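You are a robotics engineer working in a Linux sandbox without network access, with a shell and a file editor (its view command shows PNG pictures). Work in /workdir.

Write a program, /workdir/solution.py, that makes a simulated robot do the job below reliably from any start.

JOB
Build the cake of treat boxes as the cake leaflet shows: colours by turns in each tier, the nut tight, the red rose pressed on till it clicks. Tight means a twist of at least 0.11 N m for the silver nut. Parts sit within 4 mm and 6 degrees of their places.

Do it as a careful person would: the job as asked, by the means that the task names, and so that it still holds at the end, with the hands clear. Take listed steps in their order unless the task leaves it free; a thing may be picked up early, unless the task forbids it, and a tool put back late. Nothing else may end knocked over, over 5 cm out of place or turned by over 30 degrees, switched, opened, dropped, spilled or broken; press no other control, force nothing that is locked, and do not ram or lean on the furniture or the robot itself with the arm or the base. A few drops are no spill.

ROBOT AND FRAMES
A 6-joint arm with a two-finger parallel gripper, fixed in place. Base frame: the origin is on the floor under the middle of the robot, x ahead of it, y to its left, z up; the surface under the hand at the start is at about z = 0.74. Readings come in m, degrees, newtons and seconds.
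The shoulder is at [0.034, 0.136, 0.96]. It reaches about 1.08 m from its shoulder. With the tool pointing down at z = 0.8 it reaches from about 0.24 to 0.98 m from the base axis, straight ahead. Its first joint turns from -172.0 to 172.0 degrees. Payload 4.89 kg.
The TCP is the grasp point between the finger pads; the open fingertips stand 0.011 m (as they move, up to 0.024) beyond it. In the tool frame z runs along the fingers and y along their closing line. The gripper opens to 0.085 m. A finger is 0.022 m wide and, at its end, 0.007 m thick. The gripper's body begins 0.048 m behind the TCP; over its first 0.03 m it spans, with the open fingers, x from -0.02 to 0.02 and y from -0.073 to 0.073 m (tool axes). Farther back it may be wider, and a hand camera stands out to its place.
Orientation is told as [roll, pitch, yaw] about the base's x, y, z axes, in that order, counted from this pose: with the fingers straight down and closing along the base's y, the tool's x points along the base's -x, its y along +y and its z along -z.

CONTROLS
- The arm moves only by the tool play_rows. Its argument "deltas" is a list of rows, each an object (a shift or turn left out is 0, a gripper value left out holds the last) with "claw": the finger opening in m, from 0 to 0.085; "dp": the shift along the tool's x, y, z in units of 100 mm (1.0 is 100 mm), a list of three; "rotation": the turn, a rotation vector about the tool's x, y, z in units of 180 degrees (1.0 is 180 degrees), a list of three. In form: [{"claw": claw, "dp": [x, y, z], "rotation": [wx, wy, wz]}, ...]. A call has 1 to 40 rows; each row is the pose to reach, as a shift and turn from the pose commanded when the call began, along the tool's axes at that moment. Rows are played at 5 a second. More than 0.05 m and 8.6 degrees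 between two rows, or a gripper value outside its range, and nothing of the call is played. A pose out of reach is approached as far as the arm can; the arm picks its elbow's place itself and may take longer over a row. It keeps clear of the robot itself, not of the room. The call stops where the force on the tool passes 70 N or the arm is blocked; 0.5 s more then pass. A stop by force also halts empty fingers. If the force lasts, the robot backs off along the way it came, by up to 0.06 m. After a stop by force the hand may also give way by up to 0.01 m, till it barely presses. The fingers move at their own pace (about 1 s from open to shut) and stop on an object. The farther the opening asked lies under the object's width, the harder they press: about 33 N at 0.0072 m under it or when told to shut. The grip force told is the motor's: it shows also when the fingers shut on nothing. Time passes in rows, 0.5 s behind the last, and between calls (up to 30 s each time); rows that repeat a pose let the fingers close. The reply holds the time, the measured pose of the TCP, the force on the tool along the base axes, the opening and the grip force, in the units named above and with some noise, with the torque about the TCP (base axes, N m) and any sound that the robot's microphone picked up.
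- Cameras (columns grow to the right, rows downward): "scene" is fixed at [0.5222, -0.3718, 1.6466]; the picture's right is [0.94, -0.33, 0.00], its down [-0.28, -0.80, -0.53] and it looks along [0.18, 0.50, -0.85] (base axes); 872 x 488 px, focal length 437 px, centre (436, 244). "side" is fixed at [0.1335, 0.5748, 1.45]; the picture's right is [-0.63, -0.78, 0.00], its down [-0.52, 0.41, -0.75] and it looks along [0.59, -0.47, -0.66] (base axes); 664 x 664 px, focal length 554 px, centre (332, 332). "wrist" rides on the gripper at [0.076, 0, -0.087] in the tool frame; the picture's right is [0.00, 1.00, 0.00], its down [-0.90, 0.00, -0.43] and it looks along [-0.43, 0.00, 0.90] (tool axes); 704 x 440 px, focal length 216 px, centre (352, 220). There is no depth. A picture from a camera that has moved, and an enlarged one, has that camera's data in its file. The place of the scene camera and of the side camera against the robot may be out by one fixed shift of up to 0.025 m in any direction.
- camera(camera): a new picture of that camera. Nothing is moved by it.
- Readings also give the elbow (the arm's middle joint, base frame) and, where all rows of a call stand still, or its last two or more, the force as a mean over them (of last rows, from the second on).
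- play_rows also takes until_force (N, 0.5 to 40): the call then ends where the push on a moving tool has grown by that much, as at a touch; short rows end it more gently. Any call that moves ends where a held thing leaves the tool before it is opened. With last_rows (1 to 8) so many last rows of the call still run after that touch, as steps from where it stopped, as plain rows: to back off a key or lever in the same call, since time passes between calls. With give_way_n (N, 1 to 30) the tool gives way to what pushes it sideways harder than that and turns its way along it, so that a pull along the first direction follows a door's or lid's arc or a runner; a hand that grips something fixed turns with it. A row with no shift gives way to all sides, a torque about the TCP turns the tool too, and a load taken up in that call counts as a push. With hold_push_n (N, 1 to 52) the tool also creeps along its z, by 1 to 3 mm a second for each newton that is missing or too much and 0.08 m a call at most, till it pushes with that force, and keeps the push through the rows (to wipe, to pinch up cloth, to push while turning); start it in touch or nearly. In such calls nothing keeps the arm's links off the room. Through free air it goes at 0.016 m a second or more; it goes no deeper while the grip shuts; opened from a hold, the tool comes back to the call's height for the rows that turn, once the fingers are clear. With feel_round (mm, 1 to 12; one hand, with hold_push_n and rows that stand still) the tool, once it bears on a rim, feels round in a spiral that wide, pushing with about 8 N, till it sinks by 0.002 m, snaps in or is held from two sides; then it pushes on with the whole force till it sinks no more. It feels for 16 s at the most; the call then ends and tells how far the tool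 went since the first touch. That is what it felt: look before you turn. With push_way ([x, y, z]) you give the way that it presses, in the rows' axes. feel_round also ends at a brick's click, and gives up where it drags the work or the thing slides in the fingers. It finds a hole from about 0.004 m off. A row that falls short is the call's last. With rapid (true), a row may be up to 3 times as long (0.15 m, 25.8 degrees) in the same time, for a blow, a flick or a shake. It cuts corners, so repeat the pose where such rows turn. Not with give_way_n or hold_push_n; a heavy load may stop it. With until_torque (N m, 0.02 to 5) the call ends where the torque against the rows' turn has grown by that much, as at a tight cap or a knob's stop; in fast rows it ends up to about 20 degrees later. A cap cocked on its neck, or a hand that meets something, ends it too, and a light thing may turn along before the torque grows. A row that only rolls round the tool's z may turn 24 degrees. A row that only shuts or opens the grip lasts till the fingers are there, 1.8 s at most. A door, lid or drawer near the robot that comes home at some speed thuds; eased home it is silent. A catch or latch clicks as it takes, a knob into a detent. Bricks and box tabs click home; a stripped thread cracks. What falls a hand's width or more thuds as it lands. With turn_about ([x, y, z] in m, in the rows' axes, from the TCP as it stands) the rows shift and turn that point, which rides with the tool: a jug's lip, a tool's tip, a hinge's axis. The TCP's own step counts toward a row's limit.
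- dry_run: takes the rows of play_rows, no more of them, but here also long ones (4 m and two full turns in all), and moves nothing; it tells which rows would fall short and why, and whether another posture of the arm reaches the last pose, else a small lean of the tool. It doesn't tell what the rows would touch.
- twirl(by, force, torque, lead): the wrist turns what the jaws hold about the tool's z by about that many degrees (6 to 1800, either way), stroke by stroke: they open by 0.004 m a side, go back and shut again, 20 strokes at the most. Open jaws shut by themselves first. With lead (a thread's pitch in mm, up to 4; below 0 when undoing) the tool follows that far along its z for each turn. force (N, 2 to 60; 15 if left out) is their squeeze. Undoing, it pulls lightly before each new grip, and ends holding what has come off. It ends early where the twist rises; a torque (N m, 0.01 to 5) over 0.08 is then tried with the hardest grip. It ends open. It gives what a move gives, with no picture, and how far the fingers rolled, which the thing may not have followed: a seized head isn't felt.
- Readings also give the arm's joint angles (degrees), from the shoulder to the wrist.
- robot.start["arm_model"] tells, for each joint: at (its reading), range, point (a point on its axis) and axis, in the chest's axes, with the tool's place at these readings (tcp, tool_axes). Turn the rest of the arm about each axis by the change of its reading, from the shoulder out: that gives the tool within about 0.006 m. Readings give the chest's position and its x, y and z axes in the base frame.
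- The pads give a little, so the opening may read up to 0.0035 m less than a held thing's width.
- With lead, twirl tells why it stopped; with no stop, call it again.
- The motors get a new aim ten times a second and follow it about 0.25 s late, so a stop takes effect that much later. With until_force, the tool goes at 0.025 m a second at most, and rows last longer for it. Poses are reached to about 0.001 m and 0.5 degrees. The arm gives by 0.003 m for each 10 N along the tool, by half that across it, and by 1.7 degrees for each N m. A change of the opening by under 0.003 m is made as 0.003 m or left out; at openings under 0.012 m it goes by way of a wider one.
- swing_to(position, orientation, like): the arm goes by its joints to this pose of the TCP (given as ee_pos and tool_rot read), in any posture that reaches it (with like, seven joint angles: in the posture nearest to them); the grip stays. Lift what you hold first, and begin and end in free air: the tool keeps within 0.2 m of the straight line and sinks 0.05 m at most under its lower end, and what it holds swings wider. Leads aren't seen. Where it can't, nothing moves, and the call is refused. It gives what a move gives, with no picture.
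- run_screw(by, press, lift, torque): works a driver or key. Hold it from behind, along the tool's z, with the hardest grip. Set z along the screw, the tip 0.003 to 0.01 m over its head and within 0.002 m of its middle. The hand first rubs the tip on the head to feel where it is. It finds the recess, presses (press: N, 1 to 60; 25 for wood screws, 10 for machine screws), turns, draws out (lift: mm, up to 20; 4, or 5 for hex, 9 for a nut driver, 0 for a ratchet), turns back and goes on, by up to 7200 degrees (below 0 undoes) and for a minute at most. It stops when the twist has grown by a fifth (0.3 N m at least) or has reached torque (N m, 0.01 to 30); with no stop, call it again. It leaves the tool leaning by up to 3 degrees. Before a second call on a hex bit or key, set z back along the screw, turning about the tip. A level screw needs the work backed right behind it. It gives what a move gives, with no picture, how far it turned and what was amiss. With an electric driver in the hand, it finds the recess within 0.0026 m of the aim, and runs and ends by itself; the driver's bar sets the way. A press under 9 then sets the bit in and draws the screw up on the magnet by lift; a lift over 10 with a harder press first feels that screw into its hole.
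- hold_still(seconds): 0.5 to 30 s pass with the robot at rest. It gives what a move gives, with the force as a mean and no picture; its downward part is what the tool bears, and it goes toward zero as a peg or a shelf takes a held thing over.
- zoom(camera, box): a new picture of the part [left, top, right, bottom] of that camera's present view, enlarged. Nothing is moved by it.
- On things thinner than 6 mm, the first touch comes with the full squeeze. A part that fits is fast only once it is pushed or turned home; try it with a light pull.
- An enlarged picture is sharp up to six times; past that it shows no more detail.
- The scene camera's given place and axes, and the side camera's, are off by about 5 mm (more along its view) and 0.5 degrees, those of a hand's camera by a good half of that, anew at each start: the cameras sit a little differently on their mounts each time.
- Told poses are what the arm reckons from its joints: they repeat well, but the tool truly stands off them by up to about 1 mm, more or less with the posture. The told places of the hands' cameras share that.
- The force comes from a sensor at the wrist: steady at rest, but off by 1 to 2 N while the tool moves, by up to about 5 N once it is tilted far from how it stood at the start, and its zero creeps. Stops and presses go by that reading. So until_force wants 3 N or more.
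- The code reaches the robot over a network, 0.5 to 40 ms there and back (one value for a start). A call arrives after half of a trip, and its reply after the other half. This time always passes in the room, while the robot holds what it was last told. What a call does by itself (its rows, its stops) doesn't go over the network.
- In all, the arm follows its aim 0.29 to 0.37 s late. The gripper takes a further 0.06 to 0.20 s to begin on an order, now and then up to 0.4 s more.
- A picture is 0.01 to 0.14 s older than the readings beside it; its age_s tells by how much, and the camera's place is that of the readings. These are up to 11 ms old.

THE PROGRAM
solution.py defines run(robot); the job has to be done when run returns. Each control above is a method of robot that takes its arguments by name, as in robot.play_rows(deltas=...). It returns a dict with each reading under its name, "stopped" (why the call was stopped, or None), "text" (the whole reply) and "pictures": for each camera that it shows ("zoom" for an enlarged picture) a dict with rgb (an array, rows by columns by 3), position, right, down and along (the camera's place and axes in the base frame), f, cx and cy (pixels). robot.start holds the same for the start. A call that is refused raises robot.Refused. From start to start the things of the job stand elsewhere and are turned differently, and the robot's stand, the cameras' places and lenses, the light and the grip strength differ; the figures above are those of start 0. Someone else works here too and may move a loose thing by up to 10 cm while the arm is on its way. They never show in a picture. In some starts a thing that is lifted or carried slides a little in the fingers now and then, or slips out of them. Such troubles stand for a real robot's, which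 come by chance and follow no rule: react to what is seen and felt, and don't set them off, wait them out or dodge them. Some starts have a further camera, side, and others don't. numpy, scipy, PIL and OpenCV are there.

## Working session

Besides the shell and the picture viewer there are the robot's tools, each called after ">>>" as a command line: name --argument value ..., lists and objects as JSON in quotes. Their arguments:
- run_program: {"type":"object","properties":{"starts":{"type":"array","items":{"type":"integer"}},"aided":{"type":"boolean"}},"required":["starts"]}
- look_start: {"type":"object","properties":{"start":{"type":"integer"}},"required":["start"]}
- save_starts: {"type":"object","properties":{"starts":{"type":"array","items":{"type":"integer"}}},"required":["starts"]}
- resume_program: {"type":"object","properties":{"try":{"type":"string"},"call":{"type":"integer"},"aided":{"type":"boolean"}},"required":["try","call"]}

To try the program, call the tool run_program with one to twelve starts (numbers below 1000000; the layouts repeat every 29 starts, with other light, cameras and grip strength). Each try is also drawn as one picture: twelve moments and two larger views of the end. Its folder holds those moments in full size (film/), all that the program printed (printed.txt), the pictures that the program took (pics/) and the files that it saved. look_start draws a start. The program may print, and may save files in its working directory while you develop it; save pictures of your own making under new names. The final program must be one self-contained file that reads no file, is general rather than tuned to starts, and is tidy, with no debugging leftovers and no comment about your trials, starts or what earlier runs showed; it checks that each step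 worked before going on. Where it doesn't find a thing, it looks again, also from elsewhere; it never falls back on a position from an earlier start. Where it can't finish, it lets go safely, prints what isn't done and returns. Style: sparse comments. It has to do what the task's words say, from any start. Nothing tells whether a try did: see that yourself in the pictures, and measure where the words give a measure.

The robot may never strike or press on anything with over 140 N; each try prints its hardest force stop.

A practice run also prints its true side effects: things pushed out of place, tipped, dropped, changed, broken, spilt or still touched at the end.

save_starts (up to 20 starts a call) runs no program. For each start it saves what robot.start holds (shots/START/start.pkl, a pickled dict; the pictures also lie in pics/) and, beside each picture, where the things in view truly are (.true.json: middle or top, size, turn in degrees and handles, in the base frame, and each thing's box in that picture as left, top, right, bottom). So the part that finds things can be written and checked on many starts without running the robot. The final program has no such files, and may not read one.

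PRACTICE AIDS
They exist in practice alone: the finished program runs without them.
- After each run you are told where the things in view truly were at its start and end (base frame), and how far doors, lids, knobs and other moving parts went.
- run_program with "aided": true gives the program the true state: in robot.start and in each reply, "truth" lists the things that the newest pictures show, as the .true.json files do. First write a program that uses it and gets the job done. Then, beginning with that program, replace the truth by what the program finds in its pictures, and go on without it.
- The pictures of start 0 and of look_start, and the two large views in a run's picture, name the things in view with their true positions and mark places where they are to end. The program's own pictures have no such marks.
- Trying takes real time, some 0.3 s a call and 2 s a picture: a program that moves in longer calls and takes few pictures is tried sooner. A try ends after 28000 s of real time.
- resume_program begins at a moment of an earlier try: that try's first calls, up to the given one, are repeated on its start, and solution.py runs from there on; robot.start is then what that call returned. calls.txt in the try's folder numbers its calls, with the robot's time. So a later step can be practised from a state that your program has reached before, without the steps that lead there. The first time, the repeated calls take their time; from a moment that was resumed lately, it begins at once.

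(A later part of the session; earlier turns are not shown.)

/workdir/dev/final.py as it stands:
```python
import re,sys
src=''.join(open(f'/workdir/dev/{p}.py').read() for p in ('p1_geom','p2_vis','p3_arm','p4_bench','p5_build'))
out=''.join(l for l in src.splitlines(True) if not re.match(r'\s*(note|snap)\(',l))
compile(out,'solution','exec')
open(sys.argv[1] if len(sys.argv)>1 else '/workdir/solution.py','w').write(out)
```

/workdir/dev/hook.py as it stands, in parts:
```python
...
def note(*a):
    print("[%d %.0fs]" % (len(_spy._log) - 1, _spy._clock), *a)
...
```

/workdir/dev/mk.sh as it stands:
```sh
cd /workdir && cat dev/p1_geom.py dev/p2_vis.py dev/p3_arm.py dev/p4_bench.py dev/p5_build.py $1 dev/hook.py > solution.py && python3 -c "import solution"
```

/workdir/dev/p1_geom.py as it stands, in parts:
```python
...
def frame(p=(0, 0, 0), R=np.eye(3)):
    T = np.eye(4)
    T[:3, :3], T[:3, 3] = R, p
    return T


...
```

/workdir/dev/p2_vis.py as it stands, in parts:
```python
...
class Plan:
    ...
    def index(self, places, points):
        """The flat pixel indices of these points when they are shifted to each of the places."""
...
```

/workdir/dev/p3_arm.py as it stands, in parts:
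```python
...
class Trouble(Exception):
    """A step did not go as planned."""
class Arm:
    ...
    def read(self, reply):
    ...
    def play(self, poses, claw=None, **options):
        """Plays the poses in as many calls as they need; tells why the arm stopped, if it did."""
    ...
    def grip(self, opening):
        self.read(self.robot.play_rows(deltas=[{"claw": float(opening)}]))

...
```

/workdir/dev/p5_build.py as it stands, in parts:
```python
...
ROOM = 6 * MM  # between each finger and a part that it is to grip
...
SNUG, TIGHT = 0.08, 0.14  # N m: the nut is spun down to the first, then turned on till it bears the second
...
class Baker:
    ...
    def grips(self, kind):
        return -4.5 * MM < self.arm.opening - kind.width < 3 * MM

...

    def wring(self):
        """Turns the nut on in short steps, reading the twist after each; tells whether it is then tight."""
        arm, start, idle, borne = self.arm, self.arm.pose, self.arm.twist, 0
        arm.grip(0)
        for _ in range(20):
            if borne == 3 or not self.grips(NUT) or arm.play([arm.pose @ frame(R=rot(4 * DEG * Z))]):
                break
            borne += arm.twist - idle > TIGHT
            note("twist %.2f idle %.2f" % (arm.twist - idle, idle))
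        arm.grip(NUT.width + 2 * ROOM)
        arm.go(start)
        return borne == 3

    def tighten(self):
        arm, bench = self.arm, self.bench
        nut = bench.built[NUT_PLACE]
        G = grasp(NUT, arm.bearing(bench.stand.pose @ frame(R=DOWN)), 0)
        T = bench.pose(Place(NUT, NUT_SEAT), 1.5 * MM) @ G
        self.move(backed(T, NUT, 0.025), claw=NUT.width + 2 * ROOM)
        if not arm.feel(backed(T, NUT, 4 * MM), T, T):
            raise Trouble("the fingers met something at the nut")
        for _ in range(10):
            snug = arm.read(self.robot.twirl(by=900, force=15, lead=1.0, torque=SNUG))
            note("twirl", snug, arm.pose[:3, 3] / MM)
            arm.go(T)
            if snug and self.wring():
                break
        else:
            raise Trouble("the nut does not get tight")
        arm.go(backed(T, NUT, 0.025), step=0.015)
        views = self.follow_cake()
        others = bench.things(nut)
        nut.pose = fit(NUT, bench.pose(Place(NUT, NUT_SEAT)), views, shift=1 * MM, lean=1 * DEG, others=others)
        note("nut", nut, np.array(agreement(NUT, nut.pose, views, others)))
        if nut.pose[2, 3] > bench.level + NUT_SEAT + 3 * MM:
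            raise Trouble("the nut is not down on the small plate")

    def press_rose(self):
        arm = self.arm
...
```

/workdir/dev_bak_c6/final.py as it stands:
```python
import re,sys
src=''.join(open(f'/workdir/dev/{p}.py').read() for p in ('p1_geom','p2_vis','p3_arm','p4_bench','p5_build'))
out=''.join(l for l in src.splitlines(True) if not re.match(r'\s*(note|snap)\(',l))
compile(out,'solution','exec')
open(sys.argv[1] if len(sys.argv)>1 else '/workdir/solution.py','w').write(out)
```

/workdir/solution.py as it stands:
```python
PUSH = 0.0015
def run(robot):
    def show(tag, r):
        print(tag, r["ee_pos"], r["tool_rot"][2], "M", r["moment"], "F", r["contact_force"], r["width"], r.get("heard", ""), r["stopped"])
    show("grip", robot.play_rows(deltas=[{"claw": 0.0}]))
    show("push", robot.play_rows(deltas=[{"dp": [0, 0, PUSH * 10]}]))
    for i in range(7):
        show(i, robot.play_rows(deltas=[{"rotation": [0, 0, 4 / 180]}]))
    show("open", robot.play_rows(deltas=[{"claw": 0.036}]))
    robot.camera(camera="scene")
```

```bash
cd /workdir && python3 - <<'E'
p='dev/p5_build.py'
s=open(p).read()
a=s.index('    def wring(self):')
b=s.index('    def tighten(self):')
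s=s[:a]+'''    def wring(self):
        """Turns the nut on in short steps, reading the twist after each; gives the twist if it is then tight."""
        arm, start, idle, borne = self.arm, self.arm.pose, self.arm.twist, []
        arm.grip(0)
        arm.play([arm.pose @ frame(2 * MM * Z)])  # a light push keeps the cake from turning along
        for _ in range(20):
            if len(borne) == 3 or not self.grips(NUT) or arm.play([arm.pose @ frame(R=rot(4 * DEG * Z))]):
                break
            if arm.twist - idle > TIGHT:
                borne.append(arm.twist - idle)
            note("twist %.2f idle %.2f" % (arm.twist - idle, idle))
        arm.grip(NUT.width + 2 * ROOM)
        arm.go(start)
        return np.mean(borne) if len(borne) == 3 else None

'''+s[b:]
s=s.replace('''            if snug and self.wring():
                break
''','''            twist = snug and self.wring()
            if twist:
                break
''')
s=s.replace('''            raise Trouble("the nut is not down on the small plate")
''','''            raise Trouble("the nut is not down on the small plate")
        print(f"The nut is tight at {twist:.2f} N m.")
''')
open(p,'w').write(s)
E
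python3 dev/final.py && wc solution.py && sed -n 1,420p solution.py
```

```text
 1486  9230 73438 solution.py
"""Builds the two-tier cake of treat boxes that the leaflet shows.

Parts are found and measured by fitting their edges to pictures of the hand camera.
Poses are 4 x 4 matrices in the base frame; lengths are in m, angles in radians.
"""
import collections
import contextlib
import copy
import functools
import itertools

import cv2
import numpy as np
from numpy.linalg import inv, norm
from scipy.spatial.transform import Rotation

MM = 0.001
DEG = np.pi / 180
X, Y, Z = np.eye(3)


# ---------------------------------------------------------------- poses

def rot(vector):
    return Rotation.from_rotvec(vector).as_matrix()


def rotvec(matrix):
    return Rotation.from_matrix(matrix).as_rotvec()


def frame(p=(0, 0, 0), R=np.eye(3)):
    T = np.eye(4)
    T[:3, :3], T[:3, 3] = R, p
    return T


def apply(T, points):
    return points @ T[:3, :3].T + T[:3, 3]


def shifted(T, by):
    return frame(T[:3, 3] + by, T[:3, :3])


def wrap(angle):
    return (angle + np.pi) % (2 * np.pi) - np.pi


def flat(angle):
    return np.array([np.cos(angle), np.sin(angle), 0.0])


def swing(axis):
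    """The smallest turn that takes the vertical to this axis, as a rotation vector."""
    across = np.array([-axis[1], axis[0], 0.0])
    if norm(across) < 1e-9:
        return np.pi * X * (axis[2] < 0)
    return across * np.arctan2(norm(across), axis[2]) / norm(across)


def tilt(T):
    return norm(swing(T[:3, 2]))


def yaw(T):
    level = rot(-swing(T[:3, 2])) @ T[:3, :3]
    return np.arctan2(level[1, 0], level[0, 0])


def apart(A, B):
    return norm(A[:2, 3] - B[:2, 3])


# ---------------------------------------------------------------- shapes

class Prism:
    """A convex prism along z, with sample points on the edges that show in a picture."""

    def __init__(self, outline, low, high, top=0.0, bottom=0.0, sides=0.0, rings=(), creases=True, hollow=None):
        self.hollow = hollow  # the radius and the floor's height of a dish
        side = np.roll(outline, -1, 0) - outline
        length = norm(side, axis=1)
        along = np.c_[side / length[:, None], np.zeros(len(side))]
        count = len(outline)
        self.normals = np.vstack([np.cross(along, Z), -Z, Z])
        self.offsets = np.r_[(self.normals[:count, :2] * outline).sum(1), -low, high]
        self.corners = np.vstack([np.c_[outline, np.full(count, z)] for z in (low, high)])
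        ends = np.r_[0, np.cumsum(length)]
        step = np.clip(ends[-1] / 70, 1.6 * MM, 4.5 * MM)
        rows = []  # point, tangent, the two faces, sharp, weight
        for s in np.arange(step / 2, ends[-1], step):
            k = np.searchsorted(ends, s) - 1
            at = outline[k] + along[k, :2] * (s - ends[k])
            rows += [[*at, low, *along[k], k, count, creases, bottom],
                     [*at, high, *along[k], k, count + 1, creases, top]]
        for k, z in itertools.product(range(count), np.arange(low + step / 2, high, step)):
            rows.append([*outline[k], z, *Z, k, (k - 1) % count, along[k] @ along[k - 1] < 0.9, sides])
        for radius, upper in rings:
            for a in np.linspace(0, 2 * np.pi, int(np.clip(radius / MM * 1.5, 24, 120)), endpoint=False):
                rows.append([*(radius * flat(a) + Z * (high if upper else low)), *flat(a + np.pi / 2),
                             count + upper, count + upper, 1, 1.0])
        self.samples = np.array([row for row in rows if row[9] > 0], float).reshape(-1, 10)

    def edges(self, eye):
        s = self.samples
        height = self.normals @ eye - self.offsets
        a, b = height[s[:, 6].astype(int)], height[s[:, 7].astype(int)]
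        return s[np.where(s[:, 8] > 0, np.maximum(a, b) > 0.07 * norm(eye), a * b < 0)]

    def hides(self, points, eye):
        start = points @ self.normals.T - self.offsets + 0.5 * MM
        rate = (eye - points) @ self.normals.T
        cross = -start / np.where(np.abs(rate) < 1e-12, 1e-12, rate)
        return np.where(rate < 0, cross, 0).max(1).clip(0) < np.where(rate >= 0, cross, 1).min(1).clip(None, 1)

    def distance(self, points):
        gap = (points @ self.normals.T - self.offsets).max(1)
        if self.hollow:
            radius, floor = self.hollow
            gap = np.maximum(gap, np.minimum(radius - norm(points[:, :2], axis=1), points[:, 2] - floor))
        return gap


def drum(radius, low, high, **drawn):
    angles = np.linspace(0, 2 * np.pi, 96 if radius > 0.03 else 40, endpoint=False)
    return Prism(radius * 1.0005 * np.c_[np.cos(angles), np.sin(angles)], low, high, **drawn)


def block(x, y, z):
    return Prism(np.array([[x[0], y[0]], [x[1], y[0]], [x[1], y[1]], [x[0], y[1]]]), *z)


class Kind:
    """A kind of part. Its origin is on its underside, below the place where it is gripped."""

    def __init__(self, name, solids, patches, width=0.0, grip=0.0, ledge=0.0, trim=(), count=1, orbit=None):
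        self.name, self.solids, self.trim, self.count = name, solids, list(trim), count
        self.width, self.grip = width, grip  # the width gripped and the fingertips' height
        self.ledge = ledge  # the fingers stay above this height
        self.orbit = orbit  # a box's origin is this far from the cake's axis; None for round parts
        self.patches = {colour: np.array(rows, float) for colour, rows in patches.items()}  # point, normal
        self.corners = np.vstack([solid.corners for solid in solids])
        self.surface = np.vstack([self.corners] + [solid.samples[:, :3] for solid in solids])[::2]
        self.height = self.corners[:, 2].max()
        self.middle = (self.corners.min(0) + self.corners.max(0)) / 2
        self.radius = norm(self.corners - self.middle, axis=1).max()
        self.over = frame(self.height * Z, rot(np.pi * X))  # turns the part upside down

    def edges(self, eye):
        """Points, tangents and weights of the edges seen from eye, in the part's frame."""
        found = []
        for piece in self.solids + self.trim:
            s = piece.edges(eye)
            for other in self.solids:
                if other is not piece and len(s):
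                    s = s[~other.hides(s[:, :3], eye)]
            found.append(s)
        s = np.vstack(found)
        return s[:, :3], s[:, 3:6], s[:, 9]

    def hides(self, points, eye):
        return np.any([solid.hides(points, eye) for solid in self.solids], 0)

    def colours(self, pose, eye):
        """For each colour, the points that should show it to this eye when the part is at this pose."""
        eye, seen = apply(inv(pose), eye), {}
        for colour, rows in self.patches.items():
            facing = ((eye - rows[:, :3]) * rows[:, 3:]).sum(1) > 0.35 * norm(eye)
            mirrors_mat = (colour == "steel") & (rows[:, 3:] @ pose[2, :3] < 0.45)
            points = rows[facing & ~mirrors_mat, :3]
            points = points[~self.hides(points, eye)]
            if len(points):
                seen[colour] = apply(pose, points)
        return seen

    def distance(self, points):
        return np.min([solid.distance(points) for solid in self.solids], 0)


def face_patch(radius, z, up=1, count=8):
    return [[*(radius * flat(a) + z * Z), *(up * Z)] for a in np.arange(count) * 2 * np.pi / count]


def wall_patch(radius, *heights):
    return [[*(radius * flat(a) + z * Z), *flat(a)] for a in np.arange(12) * np.pi / 6 for z in heights]


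def wedge(name, colour, bloom, slices, outer, high, orbit, handle):
    half = np.pi / slices

    def outline(inset):
        gap, radius, tip = 0.45 * MM + inset, outer - inset, 9.75 * MM + inset
        reach = half - np.arcsin(gap / radius)
        nose = tip * np.tan(half) - gap / np.cos(half)
        arc = [radius * flat(a)[:2] for a in np.linspace(-reach, reach, 15)]
        return np.array([[tip, -nose], *arc, [tip, nose]]) - [orbit, 0]

    body = Prism(outline(0.35 * MM), 0, high - 0.2 * MM, bottom=0.4, sides=0.4)
    lid = Prism(outline(0), high - 5 * MM, high, top=1.0)
    ribbon = Prism(outline(0.1 * MM), 0.3 * high, 0.3 * high + 6 * MM, top=0.3, bottom=0.3)
    ribbon.samples[:, 7] = ribbon.samples[:, 6]
    grid = np.array([[x, y, high - 2.5 * MM] for x in np.arange(-orbit, outer - orbit, outer / 14)
                     for y in np.arange(-5, 6) * outer / 14])
    grid = grid[(grid @ lid.normals[:-2].T - lid.offsets[:-2]).max(1) < -3 * MM]
    skin = [[x, y, high, *Z] for x, y, _ in grid if np.hypot(x, y) > handle + 3 * MM]
    skin += [[x, y, 0, *-Z] for x, y, _ in grid[::2]]
    for *at, _, face, _, _, _ in lid.samples[::4, [0, 1, 2, 6, 7, 8, 9]]:
        skin += [[*at, z * high, *lid.normals[int(face)]] for z in (0.15, 0.75)]
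    marks = face_patch(0.4 * handle, high + 15 * MM, count=5) + wall_patch(handle, high + 7 * MM)
    return Kind(name, [body, lid, drum(handle, high, high + 15 * MM)], {colour: skin, bloom: marks},
                2 * handle, high + 2 * MM, high, [ribbon], slices // 2, orbit)


FLOOR, RIM, ROD_TOP, SMALL_FLOOR = 26 * MM, 32 * MM, 144 * MM, 3 * MM

STAND = Kind("large plate", [drum(88.05 * MM, 22.5 * MM, RIM, top=1.0, bottom=0.3, rings=[(83.95 * MM, True)],
                                  hollow=(83.95 * MM, FLOOR)),
                             drum(3 * MM, FLOOR, ROD_TOP, sides=2.0), drum(60 * MM, 0, 22.5 * MM)],
             {"white": face_patch(70 * MM, RIM, count=16) + face_patch(40 * MM, RIM)})
OUTLINE = Kind("large plate", [drum(88.2 * MM, 22.5 * MM, RIM, top=1.0, bottom=1.0, creases=False)], {})
COLUMN = Kind("column", [drum(9 * MM, 0, 43 * MM, top=1.0, bottom=0.5, sides=0.7,
                              rings=[(3.5 * MM, True), (3.5 * MM, False)])],
              {"white": face_patch(6.2 * MM, 43 * MM) + face_patch(6.2 * MM, 0, -1)
               + wall_patch(9 * MM, 6 * MM, 16 * MM, 27 * MM, 37 * MM)}, 18 * MM, 27 * MM)
PLATE = Kind("small plate", [drum(56 * MM, 0, 9 * MM, top=1.0, bottom=0.3, rings=[(53.5 * MM, True)],
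                                  hollow=(53.5 * MM, SMALL_FLOOR)),
                             drum(9 * MM, 9 * MM, 50 * MM, top=0.7, sides=0.3, rings=[(3.5 * MM, True)])],
             {"white": face_patch(42 * MM, 9 * MM, count=12) + face_patch(42 * MM, 0, -1, 12)
              + face_patch(6.2 * MM, 50 * MM)}, 18 * MM, 30 * MM, 9 * MM)
COLLAR = Kind("collar", [drum(7.2 * MM, 0, 2.4 * MM, bottom=1.0, sides=1.0)], {})
NUT = Kind("silver nut", [drum(11.8 * MM, 2.4 * MM, 12 * MM, top=1.0, bottom=0.4, sides=0.3, rings=[(3.4 * MM, True)]),
                          drum(7.2 * MM, 0, 2.4 * MM, bottom=0.7, sides=0.5, rings=[(3.4 * MM, False)])],
           {"steel": face_patch(7.5 * MM, 12 * MM) + face_patch(9.5 * MM, 2.4 * MM, -1)
            + wall_patch(11.8 * MM, 5 * MM, 9.5 * MM)}, 23.6 * MM, 2 * MM)
ROSE = Kind("red rose", [drum(14 * MM, 0, 11 * MM, top=1.0, bottom=1.0, sides=1.0),
                         drum(14.2 * MM, 11 * MM, 28 * MM, top=0.15, sides=0.15)],
            {"red": face_patch(5 * MM, 28 * MM) + face_patch(10 * MM, 28 * MM)
             + wall_patch(14.2 * MM, 15 * MM, 21 * MM),
             "leaf": wall_patch(14 * MM, 3 * MM, 6 * MM) + face_patch(9 * MM, 0, -1)}, 30.4 * MM, 3 * MM)
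PINK = wedge("large pink box", "pink", "red", 8, 82.3 * MM, 40 * MM, 68 * MM, 9 * MM)
BLUE = wedge("large blue box", "blue", "ivory", 8, 82.3 * MM, 40 * MM, 68 * MM, 9 * MM)
GREEN = wedge("small green box", "green", "coral", 6, 51.8 * MM, 30 * MM, 39 * MM, 8 * MM)
CREAM = wedge("small cream box", "cream", "navy", 6, 51.8 * MM, 30 * MM, 39 * MM, 8 * MM)

# Ranges of log(red / green) and log(blue / green), counted from the mat's colour.
COLOURS = {"mat": (-0.08, 0.05, -0.05, 0.07), "green": (-0.08, 0.09, -0.07, 0.05), "blue": (0.05, 0.22, 0.25, 0.55),
           "pink": (0.28, 0.75, 0.12, 0.28), "cream": (0.18, 0.33, -0.08, 0.06), "white": (0.1, 0.3, 0.02, 0.17),
           "ivory": (0.15, 0.45, -0.2, 0.17), "steel": (0.09, 0.4, -0.06, 0.18), "red": (0.8, 3.0, 0.0, 0.7),
           "coral": (0.5, 1.5, 0.05, 0.5), "navy": (-0.05, 0.35, 0.33, 1.5), "leaf": (-0.8, 0.0, -0.35, 0.02)}


class Thing:
    def __init__(self, kind, pose, score=1.0):
        self.kind, self.pose, self.score = kind, pose, score

    @property
    def middle(self):
        return apply(self.pose, self.kind.middle)

    @property
    def corners(self):
        return apply(self.pose, self.kind.corners)

    def distance(self, points):
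        return self.kind.distance(apply(inv(self.pose), points))


# ---------------------------------------------------------------- seeing

MOUNT = frame([76.3 * MM, 0.15 * MM, -86.8 * MM], rot(90 * DEG * Z) @ rot(-25.5 * DEG * X))  # camera in the tool frame
CELL = 1 * MM  # a pixel of a plan
BINS = 8  # edge directions in a plan


def fingertip(opening):
    """How far the fingertips stand beyond the TCP."""
    return np.interp(opening, [0, 0.018, 0.03, 0.05, 0.07, 0.085], [0.024, 0.0243, 0.0235, 0.0212, 0.0163, 0.0111])


def hand_boxes(opening):
    """The fingers and the palm as ranges of x, y and z in the tool frame."""
    tip, y = fingertip(opening), opening / 2
    finger = [((-0.011, 0.011), (y, y + 0.007), (tip - 0.038, tip)),
              ((-0.011, 0.011), (y + 0.005, y + 0.014), (tip - 0.04, tip - 0.013)),
              ((-0.018, 0.018), (y, y + 0.03), (-0.08, tip - 0.04))]
    palm = ((-0.02, 0.02), (-0.07, 0.07), (-0.08, -0.045))
    return finger + [(x, (-far, -near), z) for x, (near, far), z in finger] + [palm]


@functools.cache
def hand_points(millimetres):
    """Points on the surface of the hand and its camera at this opening."""
    body, camera = ((-0.04, 0.04), (-0.04, 0.04), (-0.29, -0.078)), ((0.04, 0.095), (-0.025, 0.025), (-0.125, -0.072))
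    points = []
    for box in np.array(hand_boxes(millimetres * MM) + [body, camera]):
        step = 4 * MM if box[2, 1] > 0 else 10 * MM
        cloud = np.array(list(itertools.product(*[np.linspace(a, b, 2 + int((b - a) / step)) for a, b in box])))
        points.append(cloud[((cloud == box[:, 0]) | (cloud == box[:, 1])).any(1)])
    return np.vstack(points)


def chroma(logs):
    return logs[..., [0, 2]] - logs[..., 1:2]


def likeness(colour, tints):
    """How well these chroma values, counted from the mat's, suit a colour: 0 to 1."""
    low, high = np.array(COLOURS[colour], np.float32).reshape(2, 2).T
    off = np.maximum(np.maximum(low - tints, tints - high), 0)
    return np.exp(-0.5 * (off ** 2).sum(-1) / 0.035 ** 2)


def sample(image, uv):
    uv = uv.astype(np.float32)
    return cv2.remap(image, uv[..., 0], uv[..., 1], cv2.INTER_LINEAR)


class Lens:
    """What is known of the hand camera: its error on the mount and the colour in which it shows the mat."""

    def __init__(self):
        self.error = np.eye(4)
        self.mat = np.zeros(2, np.float32)


class View:
    """A picture of the hand camera."""

    def __init__(self, picture, opening, lens):
        self.lens, self.f = lens, picture["f"]
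        self.centre = np.array([picture["cx"], picture["cy"]]) - 0.5
        axes = np.array([picture["right"], picture["down"], picture["along"]]).T
        self.tool = frame(picture["position"], rot(rotvec(axes))) @ inv(MOUNT)
        self.logs = np.log(cv2.GaussianBlur(np.asarray(picture["rgb"], np.float32), (0, 0), 0.8) + 8)
        self.clear = np.zeros(self.logs.shape[:2], np.float32)
        self.clear[4:-4, 4:-4] = 1
        for box in hand_boxes(opening):
            corners = apply(self.tool, np.array(list(itertools.product(*box))))
            hull = cv2.convexHull(self.project(corners).clip(-9999, 9999).astype(np.int32))
            cv2.fillConvexPoly(self.clear, hull, 0)
            cv2.polylines(self.clear, [hull], True, 0, 1 + int(self.f / 60))

    @property
    def camera(self):
        return self.tool @ self.lens.error @ MOUNT

    @property
    def eye(self):
        return self.camera[:3, 3]

    def pixels(self, points):
        return points[..., :2] / np.maximum(points[..., 2:], 1e-3) * self.f + self.centre

    def project(self, points):
        return self.pixels(apply(inv(self.camera), points))

    def on_level(self, uv, z):
        rays = np.c_[(uv - self.centre) / self.f, np.ones(len(uv))] @ self.camera[:3, :3].T
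        return self.eye + rays * (z - self.eye[2]) / np.minimum(rays[:, 2:], -0.05)

    def shows(self, points, others=()):
        shown = sample(self.clear, self.project(points)[None])[0] > 0.99
        for other in others:
            back = inv(other.pose)
            shown &= ~other.kind.hides(apply(back, points), apply(back, self.eye))
        return shown

    def masked(self):
        """The same view, showing only where the mat is."""
        other = copy.copy(self)
        tints = cv2.GaussianBlur(chroma(self.logs), (0, 0), 1) - self.lens.mat
        other.logs = np.dstack([4.8 - likeness("mat", tints)] * 3)
        return other

    def crossings(self, uv, normals, reach):
        """The picture's edges along these normals: offsets in pixels and strengths from 0 to 1."""
        steps = np.arange(-reach - 2, reach + 3)
        line = uv[:, None] + normals[:, None] * steps[:, None]
        tangents = (normals[:, ::-1] * [1, -1])[:, None]
        profile = sum(sample(self.logs, line + k * tangents) for k in (-1.5, 0, 1.5)) / 3
        # Halfway between the logarithm and plain brightness, so that blur shifts an edge little.
        slope = norm(profile[:, 2:] - profile[:, :-2], axis=2) * np.exp(0.7 * (profile[:, 1:-1].mean(2) - 4.8))
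        before, peak, after = slope[:, :-2], slope[:, 1:-1], slope[:, 2:]
        is_peak = (peak >= before) & (peak > after) & (sample(self.clear, line[:, 2:-2]) > 0.99)
        offsets = steps[2:-2] + is_peak * 0.5 * (before - after) / np.minimum(before - 2 * peak + after, -1e-9)
        return offsets, is_peak * peak ** 2 / (peak ** 2 + 0.07 ** 2)


def seen_edges(kind, pose, view, others=()):
    """The part's edges that a view shows, with their pixels and normals."""
    points, tangents, weights = kind.edges(apply(inv(pose), view.eye))
    if len(points):
        shown = view.shows(apply(pose, points), others)
        points, tangents, weights = points[shown], tangents[shown], weights[shown]
    uv = view.project(apply(pose, points))
    run = view.project(apply(pose, points + 1e-4 * tangents)) - uv
    return points, weights, uv, run[:, ::-1] * [1, -1] / (norm(run, axis=1, keepdims=True) + 1e-12)


def solve(kind, views, state, spread, reach, others=()):
    """Fits the numbers x for which state(x), a part's pose and the camera's error, lays its edges on the pictures'.

    spread is the doubt in each number beforehand, reach how far off an edge may lie.
    """
    x = np.zeros(len(spread))
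    for blur in (reach, max(reach / 3, 0.5 * MM), 0.4 * MM):
        pose, error = state(x)
        nudged = [state(x + 1e-5 * e) for e in np.eye(len(x))]
        rows = []
        for view in views:
            view.lens.error = error
            points, weights, uv, normals = seen_edges(kind, pose, view, others)
            if len(points) < 8:
                continue
            pixel = norm(apply(pose, kind.middle) - view.eye) / view.f
            moved = np.array([view.pixels(apply(inv(view.tool @ e @ MOUNT) @ T, points)) for T, e in nudged])
            slopes = ((moved - uv) * normals).sum(2).T * pixel / 1e-5
            offsets, strengths = view.crossings(uv, normals, int(np.ceil(2.2 * blur / pixel)) + 2)
            trust = weights / max(weights.sum(), 40) / (0.06 * MM + 0.1 * pixel) ** 2
```

```bash
cd /workdir && sed -n 420,625p solution.py; echo .......; sed -n 765,925p solution.py
```

```text
            trust = weights / max(weights.sum(), 40) / (0.06 * MM + 0.1 * pixel) ** 2
            rows.append((slopes, offsets * pixel, strengths, trust, pixel))
        change = np.zeros(len(x))
        for width in blur * 0.8 ** np.arange(6):
            lhs, rhs = np.diag(spread ** -2.0), -x / spread ** 2
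            for slopes, offsets, strengths, trust, pixel in rows:
                misses = offsets - (slopes @ change)[:, None]
                near = strengths * np.exp(-0.5 * (misses / max(width, 0.8 * pixel)) ** 2)
                total = near.sum(1) + 1e-9
                weighted = slopes.T * trust * total / (total + 0.2)
                lhs, rhs = lhs + weighted @ slopes, rhs + weighted @ ((near * offsets).sum(1) / total)
            change = np.linalg.solve(lhs, rhs)
        x = x + change
    pose, error = state(x)
    for view in views:
        view.lens.error = error
    return pose


def fit(kind, pose, views, shift=3 * MM, rise=2 * MM, lean=5 * DEG, spin=10 * DEG, reach=2 * MM, others=()):
    """The pose near this one that suits the views best."""
    middle = apply(pose, kind.middle)
    error = views[0].lens.error

    def state(x):
        return frame(middle + x[:3], rot(x[3:])) @ shifted(pose, -middle), error

    return solve(kind, views, state, np.array([shift, shift, rise, lean, lean, spin]), reach, others)


def agreement(kind, pose, views, others=()):
    """How far the views bear out the part's edges and its colours at this pose, each from 0 to 1."""
    edges, weight, colours = 0.0, 0.0, {}
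    for view in views:
        points, weights, uv, normals = seen_edges(kind, pose, view, others)
        if len(points) < 8:
            continue
        pixel = norm(apply(pose, kind.middle) - view.eye) / view.f
        slack = max(0.9, (0.8 if kind is ROSE else 0.45) * MM / pixel)
        offsets, strengths = view.crossings(uv, normals, int(2 * slack) + 2)
        edges += weights @ (np.sqrt(strengths) * np.exp(-0.5 * (offsets / slack) ** 4)).max(1)
        weight += weights.sum()
        for colour, spots in kind.colours(pose, view.eye).items():
            tints = chroma(sample(view.logs, view.project(spots)[None])[0]) - view.lens.mat
            colours.setdefault(colour, []).extend(likeness(colour, tints)[view.shows(spots, others)])
    means = [np.mean(values) for values in colours.values() if len(values)]
    suits = np.prod(np.add(means, 0.02)) ** (1 / len(means)) if means else 0.8 * (kind is NUT)
    return edges / max(weight, 15), suits


class Plan:
    """A view redrawn as seen from straight above, for trying many poses at once."""

    def __init__(self, view, low, high, level):
        self.view, self.low, self.level = view, np.asarray(low), level
        x, y = np.meshgrid(*[np.arange(a, b, CELL) for a, b in zip(low, high)], indexing="ij")
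        uv = view.project(np.dstack([x, y, np.full_like(x, level)]))
        shrink = CELL * view.f / norm(np.r_[np.add(low, high) / 2, level] - view.eye)
        logs = sample(cv2.GaussianBlur(view.logs, (0, 0), max(0.3, 0.45 * shrink)), uv)
        self.clear = cv2.erode((sample(view.clear, uv) > 0.99).astype(np.float32), np.ones((3, 3)), borderValue=0)
        self.tints = chroma(logs) - view.lens.mat
        bright = cv2.GaussianBlur(logs[..., 1], (0, 0), 1.5)
        paler = np.clip((bright - cv2.morphologyEx(bright, cv2.MORPH_OPEN, np.ones((55, 55)))) / 0.12 - 1, 0, 1)
        self.maps = {"green": likeness("green", self.tints) * paler * self.clear}
        dx, dy = np.gradient(logs, axis=(0, 1))
        slopes = [norm(dx * np.cos(a) + dy * np.sin(a), axis=2) for a in np.arange(BINS) * np.pi / BINS]
        edges = []
        for k in range(BINS):
            clean = np.maximum(slopes[k] - 1.2 * slopes[k - BINS // 2], 0).astype(np.float32)
            edges.append(cv2.GaussianBlur(clean ** 2 / (clean ** 2 + 0.04 ** 2) * self.clear, (0, 0), 0.9))
        self.edges = np.array(edges)

    def colour(self, name):
        if name not in self.maps:
            self.maps[name] = likeness(name, self.tints) * self.clear
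        return self.maps[name]

    def discount(self, things):
        """Blanks the colours that these known parts account for."""
        for thing in things:
            for name, solid in itertools.product(thing.kind.patches, thing.kind.solids):
                index = self.index(np.zeros((1, 2)), apply(thing.pose, solid.corners))[0]
                outline = cv2.convexHull(np.c_[np.divmod(index, self.clear.shape[1])[::-1]].astype(np.int32))
                cv2.fillConvexPoly(self.colour(name), outline, 0)

    def index(self, places, points):
        """The flat pixel indices of these points when they are shifted to each of the places."""
        eye = self.view.eye
        scale = ((eye[2] - self.level) / (eye[2] - points[:, 2]) / CELL).astype(np.float32)
        rest = ((eye[:2] - self.low) / CELL + points[:, :2] * scale[:, None] + 0.5).astype(np.float32)
        places = (places - eye[:2]).astype(np.float32)
        i, j = [(places[:, k, None] * scale + rest[:, k]).astype(np.int32).clip(0, size - 1)
                for k, size in enumerate(self.clear.shape)]
        return i * self.clear.shape[1] + j

    def propose(self, kind, places, rests, most):
        """The likeliest poses of a part with its middle over one of the places, lying as one of rests does."""
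        level = (apply(rests[0], kind.middle)[2] + apply(rests[0], kind.corners)[:, 2].max()) / 2
        for name, size in zip(kind.colours(rests[0], 100 * Z), (1, int(2 * kind.radius / CELL))):
            near = cv2.dilate(cv2.blur(self.colour(name), (7, 7)), np.ones((size + 12, size + 12)))
            places = places[near.ravel()[self.index(places, level * Z[None])[:, 0]] > 0.3]
        if not len(places):
            return []
        rests = [shifted(rest, -apply(rest, kind.middle) * [1, 1, 0]) for rest in rests]
        scores = np.zeros((len(rests), len(places)), np.float32)
        for score, rest in zip(scores, rests):
            suits = [self.colour(name).ravel()[self.index(places, spots)].mean(1) + 0.02
                     for name, spots in kind.colours(rest, 100 * Z).items()]
            suits = np.prod(suits, 0) ** (1 / max(len(suits), 1)) * np.ones(len(places))
            hopeful = suits > 0.35
            points, tangents, weights = kind.edges(apply(inv(rest), 100 * Z))
            run = tangents @ rest[:3, :3].T
            bins = np.round((np.arctan2(run[:, 1], run[:, 0]) + np.pi / 2) / np.pi * BINS).astype(int) % BINS
            found = self.edges.ravel()[self.index(places[hopeful], apply(rest, points)) + bins * self.clear.size]
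            score[hopeful] = suits[hopeful] * (found @ weights) / weights.sum()
        proposals = []
        while len(proposals) < most and scores.max() > 0.12:
            k, n = np.unravel_index(scores.argmax(), scores.shape)
            proposals.append(Thing(kind, shifted(rests[k], [*places[n], 0]), scores[k, n]))
            scores[:, norm(places - places[n], axis=1) < 0.012 + 0.3 * kind.radius] = 0
        return proposals


def grid(low, high, step=2 * MM):
    return np.dstack(np.meshgrid(*[np.arange(a, b, step) for a, b in zip(low, high)])).reshape(-1, 2)


def resting(kind, level, tipped, step=None):
    """The poses of a part that is tipped so and rests on this level, at every turn about the vertical."""
    step = step or (7.5 * DEG if kind.orbit or tipped[2, 2] ** 2 < 0.99 else 2 * np.pi)
    at = (level - (kind.corners @ tipped[2]).min()) * Z
    return [frame(at, rot(a * Z) @ tipped) for a in np.arange(0, 2 * np.pi - step / 2, step)]


def usual_rests(kind, level):
    """A part's poses standing and lying, in groups."""
    if kind.orbit:
        sides = [rot(swing(-normal)).T for normal in (*kind.solids[0].normals[[0, -4]], X)]
    else:
        sides = [rot(90 * DEG * Y)] * (kind in (COLUMN, ROSE))
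    return [resting(kind, level, tipped) for tipped in [np.eye(3), *sides]]


def odd_rests(kind, level):
    """A part's poses at every tilt, in groups."""
    groups = []
    for lean in np.arange(0, 91 if kind in (COLUMN, NUT) else 181, 22.5 if kind.orbit else 15) * DEG:
        count = max(1, round(14 * np.sin(lean))) if kind.orbit else 1
        groups += [resting(kind, level, rot(lean * flat(2 * np.pi * k / count)))[::2] for k in range(count)]
    return groups


def overlap(thing, others):
    """Whether the part would fill room that one of the others takes up."""
    inner = [0.4 * solid.corners.mean(0) + 0.6 * solid.corners[::5] for solid in thing.kind.solids]
    inner = apply(thing.pose, np.vstack(inner))
    return any(other.distance(inner).min() < 0 for other in others if apart(other.pose, thing.pose) < 0.16)


def exposure(thing, views, others):
    """The share of the part that the others leave uncovered in the view that shows it best."""
    points = apply(thing.pose, thing.kind.surface[::4])
    return max(view.shows(points, others).mean() for view in views)


def surest_first(things):
    return sorted(things, key=lambda thing: -thing.score)


def search(kind, plans, places, groups, known, most, views=None, guesses=()):
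    """The parts of this kind that the plans show over these places, the surest first."""
    views = views or [plan.view for plan in plans]
    proposals = [thing for plan in plans for rests in groups for thing in plan.propose(kind, places, rests, most)]
    proposals = (thing.pose for thing in surest_first(proposals) if not overlap(thing, known))
    candidates = []
    for pose in [*guesses, *itertools.islice(proposals, 60)]:
        others = [other for other in known if apart(other.pose, pose) < 0.2]
        for lean, rise, reach in ((0.01, 0.3, 1.5), (12, 5, 4), (12, 5, 2)):
            pose = fit(kind, pose, views, rise=rise * MM, lean=lean * DEG, reach=reach * MM, others=others)
            thing = Thing(kind, pose, np.prod(agreement(kind, pose, views, others)) - 0.2 * lean * DEG)
            thing.score *= min(1, exposure(thing, views, others) / 0.6)
            candidates.append(thing)
            if thing.score > 0.9:
                break
    found = []
    for thing in surest_first(candidates):
        if not overlap(thing, known + found):
            found.append(thing)
    return found


def collar_side(pose, views):
    """The nut's pose, turned over if the views show its collar on the other side."""
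    other = fit(NUT, pose @ NUT.over @ frame(-COLLAR.height * Z), views, 1 * MM, 1 * MM, 2 * DEG, reach=1 * MM)
    upturned, upright = sorted((pose, other), key=lambda T: T[2, 2])
    above, below = [agreement(COLLAR, T, views)[0] for T in (upturned, upright)]
    return upturned if above > max(below, 0.38) else upright


def calibrate(pose, views, rise):
    """Finds the camera's error on its mount, and the large plate's pose, from views of the plate from several sides."""
    spread = np.array([5 * MM, 5 * MM, rise] + [5 * MM] * 3 + [0.3 * DEG] * 3)
    for kind, seen, reach in ((OUTLINE, [view.masked() for view in views], 8 * MM), (STAND, views, 1 * MM)):
        camera = views[0].lens.error @ MOUNT
        pose = solve(kind, seen, lambda x: (shifted(pose, x[:3]), camera @ frame(x[3:6], rot(x[6:])) @ inv(MOUNT)),
                     spread, reach)
.......


# ---------------------------------------------------------------- the bench

MAT_HEIGHT, MAT_THICKNESS = 0.75, 10 * MM
PARTS = (PLATE, PINK, BLUE, CREAM, GREEN, ROSE, COLUMN, NUT)  # the plainest to see come first
SEATED = 2.8 * MM  # the most that a part's corner may be off its place
UPPER_FLOOR = FLOOR + COLUMN.height + SMALL_FLOOR
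NUT_SEAT = FLOOR + COLUMN.height + PLATE.height

Place = collections.namedtuple("Place", "kind height angle", defaults=[0.0])
COLUMN_PLACE, PLATE_PLACE = Place(COLUMN, FLOOR), Place(PLATE, FLOOR + COLUMN.height)
NUT_PLACE, ROSE_PLACE = Place(NUT, NUT_SEAT + 6 * MM), Place(ROSE, ROD_TOP - 7 * MM)  # where they first come to rest
LOWER_TIER = [Place((PINK, BLUE)[k % 2], FLOOR, (45 + 45 * k) * DEG) for k in range(8)]
UPPER_TIER = [Place((GREEN, CREAM)[k % 2], UPPER_FLOOR, (30 + 60 * k) * DEG) for k in range(6)]


def mat_colour(view):
    """The chroma of the largest greenish area in a view."""
    tints = cv2.GaussianBlur(chroma(view.logs), (0, 0), 1)
    greenish = (view.clear > 0) & (view.logs[..., 1] > 4) & (tints[..., 0] < -0.05)
    count, labels, stats, _ = cv2.connectedComponentsWithStats(cv2.erode(greenish.astype(np.uint8), np.ones((3, 3))))
    return np.median(tints[labels == 1 + stats[1:, cv2.CC_STAT_AREA].argmax()], 0) if count > 1 else view.lens.mat


def mat_corners(views, stand):
    x, y = [stand[k, 3] + np.arange(-reach, reach, 2 * MM) for k, reach in enumerate((0.35, 0.55))]
    points = np.dstack([*np.meshgrid(x, y, indexing="ij"), np.full((len(x), len(y)), stand[2, 3])])
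    mat = np.zeros(points.shape[:2], bool)
    for view in views:
        uv = view.project(points)
        mat |= (likeness("mat", chroma(sample(view.logs, uv)) - view.lens.mat) > 0.5) & (sample(view.clear, uv) > 0.99)
    if not mat.any():
        raise Trouble("the mat is not to be seen")
    x, y = x[mat.sum(1) > 0.4 * mat.sum(1).max()], y[mat.sum(0) > 0.4 * mat.sum(0).max()]
    return np.array([x[0], y[0]]) - MM, np.array([x[-1], y[-1]]) + MM


class Bench:
    """What stands where: the mat, the cake so far and the loose parts."""

    def __init__(self, stand, low, high):
        self.stand, self.low, self.high, self.level = Thing(STAND, stand), low, high, stand[2, 3]
        self.built, self.loose, self.doubtful = {}, [], []
        batten = Kind("batten", [block((low[0], high[0]), (-0.01, 0.01), (-0.01, 0.015))], {})
        leaflet = Kind("leaflet", [block((0, 0.2), (-0.22, 0.22), (-0.1, 0))], {})
        self.leaflet = Thing(leaflet, frame([high[0], stand[1, 3], self.level - 0.015], rot(-50 * DEG * Y)))
        self.battens = [Thing(batten, frame([0, y, self.level])) for y in (low[1] - 0.01, high[1] + 0.01)]

    def things(self, but=None):
        return [thing for thing in [self.stand, *self.built.values(), *self.loose] if thing is not but]

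    def on_mat(self, points, margin=0.0):
        return ((points[..., :2] > self.low + margin) & (points[..., :2] < self.high - margin)).all(-1)

    def ground(self, points, margin=0.0):
        return self.level - MAT_THICKNESS * ~self.on_mat(points, margin)

    def settled(self, thing):
        """The part's pose, raised if it would be sunk in the ground."""
        return shifted(thing.pose, max((self.ground(thing.corners, 8 * MM) - thing.corners[:, 2]).max(), 0) * Z)

    def clearance(self, points, but=None, enough=0.012):
        """How far these points stay from everything; below zero where they come too near the ground."""
        if (points[:, 2] - self.ground(points)).min() < 0.8 * MM:
            return -1.0
        gap = enough
        for thing in self.things(but) + [self.leaflet] + self.battens:
            near = points[norm(points - thing.middle, axis=1) < thing.kind.radius + gap]
            if len(near):
                gap = min(gap, thing.distance(near).min())
        return gap

    def pose(self, place, rise=0.0, out=0.0):
        """The pose of a part in its place in the cake, or that far above and outside it."""
        radius = place.kind.orbit + out if place.kind.orbit else 0.0
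        plate = self.built[PLATE_PLACE] if place in UPPER_TIER else self.stand
        at = np.r_[plate.pose[:2, 3], self.level + place.height + rise] + radius * flat(place.angle)
        return frame(at, rot(place.angle * Z))

    def misfit(self, place, pose):
        """How far the farthest corner of a part at this pose is from where it belongs."""
        goal = self.pose(place)
        if not place.kind.orbit:
            goal = goal @ frame(R=rot(yaw(pose) * Z))
        off = (apply(pose, place.kind.corners) - apply(goal, place.kind.corners)) * [1, 1, 0.7]  # heights are less sure
        return norm(off, axis=1).max()

    def stand_shift(self, views, held=()):
        """How far the views show the large plate to be from where it was; None if they don't show it there."""
        pose, others = self.stand.pose, [*self.built.values(), *held]
        stages = ((OUTLINE, [view.masked() for view in views], 6 * MM), (STAND, views, 1 * MM))
        for kind, seen, reach in stages:
            pose = fit(kind, pose, seen, shift=reach, rise=0.001 * MM, lean=1e-6, reach=reach, others=others)
        edges = np.mean([agreement(kind, pose, seen, others)[0] for kind, seen, _ in stages])
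        return (pose - self.stand.pose)[:3, 3] * [1, 1, 0] if edges > 0.3 else None

    def move_cake(self, by):
        for thing in [self.stand, *self.built.values()]:
            thing.pose = shifted(thing.pose, by)

    def missing(self, kind):
        return kind.count - sum(thing.kind is kind for thing in self.things())

    def strays(self):
        """The loose parts that lie on the cake."""
        centre = self.stand.pose[:2, 3]
        return [thing for thing in self.loose if norm(thing.corners[:, :2] - centre, axis=1).min() < 0.08]

    def berths(self, places, rise):
        """Those of the places where a part could rest this far above the mat, on the ground or on other things."""
        points = np.c_[places, np.full(len(places), self.level + rise + 6 * MM)]
        gap = np.full(len(places), np.inf)
        for thing in self.things() + [self.leaflet]:
            near = norm(points - thing.middle, axis=1) < thing.kind.radius + 0.02
            gap[near] = np.minimum(gap[near], thing.distance(points[near]))
        return places[(gap > 0) & ((gap < 0.02) | (rise <= 0)) & (self.leaflet.distance(points) > 0.02 * (rise > 0))]

    def adopt(self, found, least):
        """Lists the surest of these as loose parts, as far as any are missing."""
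        for thing in surest_first(found):
            if thing.score > least and self.missing(thing.kind) > 0 and not overlap(thing, self.things()):
                self.loose.append(thing)

    def take_stock(self, views, dropped=False, around=None):
        """Adds to the loose parts those that the views show: first those that rest flat, then any that have tumbled."""
        low, high = (self.low - [0.11, 0.04], self.high + 0.04) if around is None else (around - 0.11, around + 0.11)
        places, plans, found = grid(low, high), [], {kind: [] for kind in PARTS}
        for view in views:
            middle = view.on_level(np.array(view.clear.shape[::-1])[None] / 2, self.level)[0, :2]
            plans.append(Plan(view, np.maximum(low - 0.04, middle - 0.22), np.minimum(high + 0.04, middle + 0.22),
                              self.level + 0.03))
        rises = (-0.005, 0.025, 0.05, 0.075, 0.1) if dropped else (-0.005,)
        for rests, rise in [(usual_rests, 0)] + [(odd_rests, rise) for rise in rises]:
            for plan in plans:
                plan.discount(self.things())
            for kind in PARTS:
                if self.missing(kind) > 0:
                    for thing in search(kind, plans, self.berths(places, rise), rests(kind, self.level + rise),
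                                        self.things(), self.missing(kind) + 2):
                        thing.score -= 3 * norm(thing.middle[:2] - thing.middle[:2].clip(self.low - 0.03, self.high))
                        found[kind].append(thing)
                    self.adopt(found[kind], 0.6 if around is None else 0.8)
        self.doubtful = []
        for kind in PARTS:
            self.adopt(found[kind], 0.35)
            rest = [thing for thing in found[kind] if thing.score > 0.2 and not overlap(thing, self.things())]
            self.doubtful += surest_first(rest)[:3]


# ---------------------------------------------------------------- building

ROOM = 6 * MM  # between each finger and a part that it is to grip
SQUEEZE = 7.5 * MM
SNUG, TIGHT = 0.08, 0.14  # N m: the nut is spun down to the first, then turned on till it bears the second
SLIDES = sorted(itertools.product((0, 6, -6, 14, -14, 24, -24), (0, 4, 8), (0, 8, -8)),  # pitch, drop in mm, spin
                key=lambda slide: np.abs(slide) @ [2, 3, 2])


def grasp(kind, turn, lean, past=0.0):
    """The tool's pose in the frame of the part that it holds."""
```

```bash
cd /workdir && grep -n "note(\|snap(\|open(\|pickle\|truth\|print(" solution.py; python3 -m pyflakes solution.py 2>&1 | head; awk 'length>120' solution.py | wc -l; python3 -c "import ast;ast.parse(open('solution.py').read())"; cp solution.py dev/final_v1.py
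```

```text
1407:        print(f"The nut is tight at {twist:.2f} N m.")
1453:                print(f"Trying again: {trouble}.")
1481:            print(f"The hand could not be withdrawn: {trouble}.")
1482:        print("Not done: " + ", ".join(step[0] for step in steps) + "." if steps else "The cake is built.")
python3.13: No module named pyflakes
0
```

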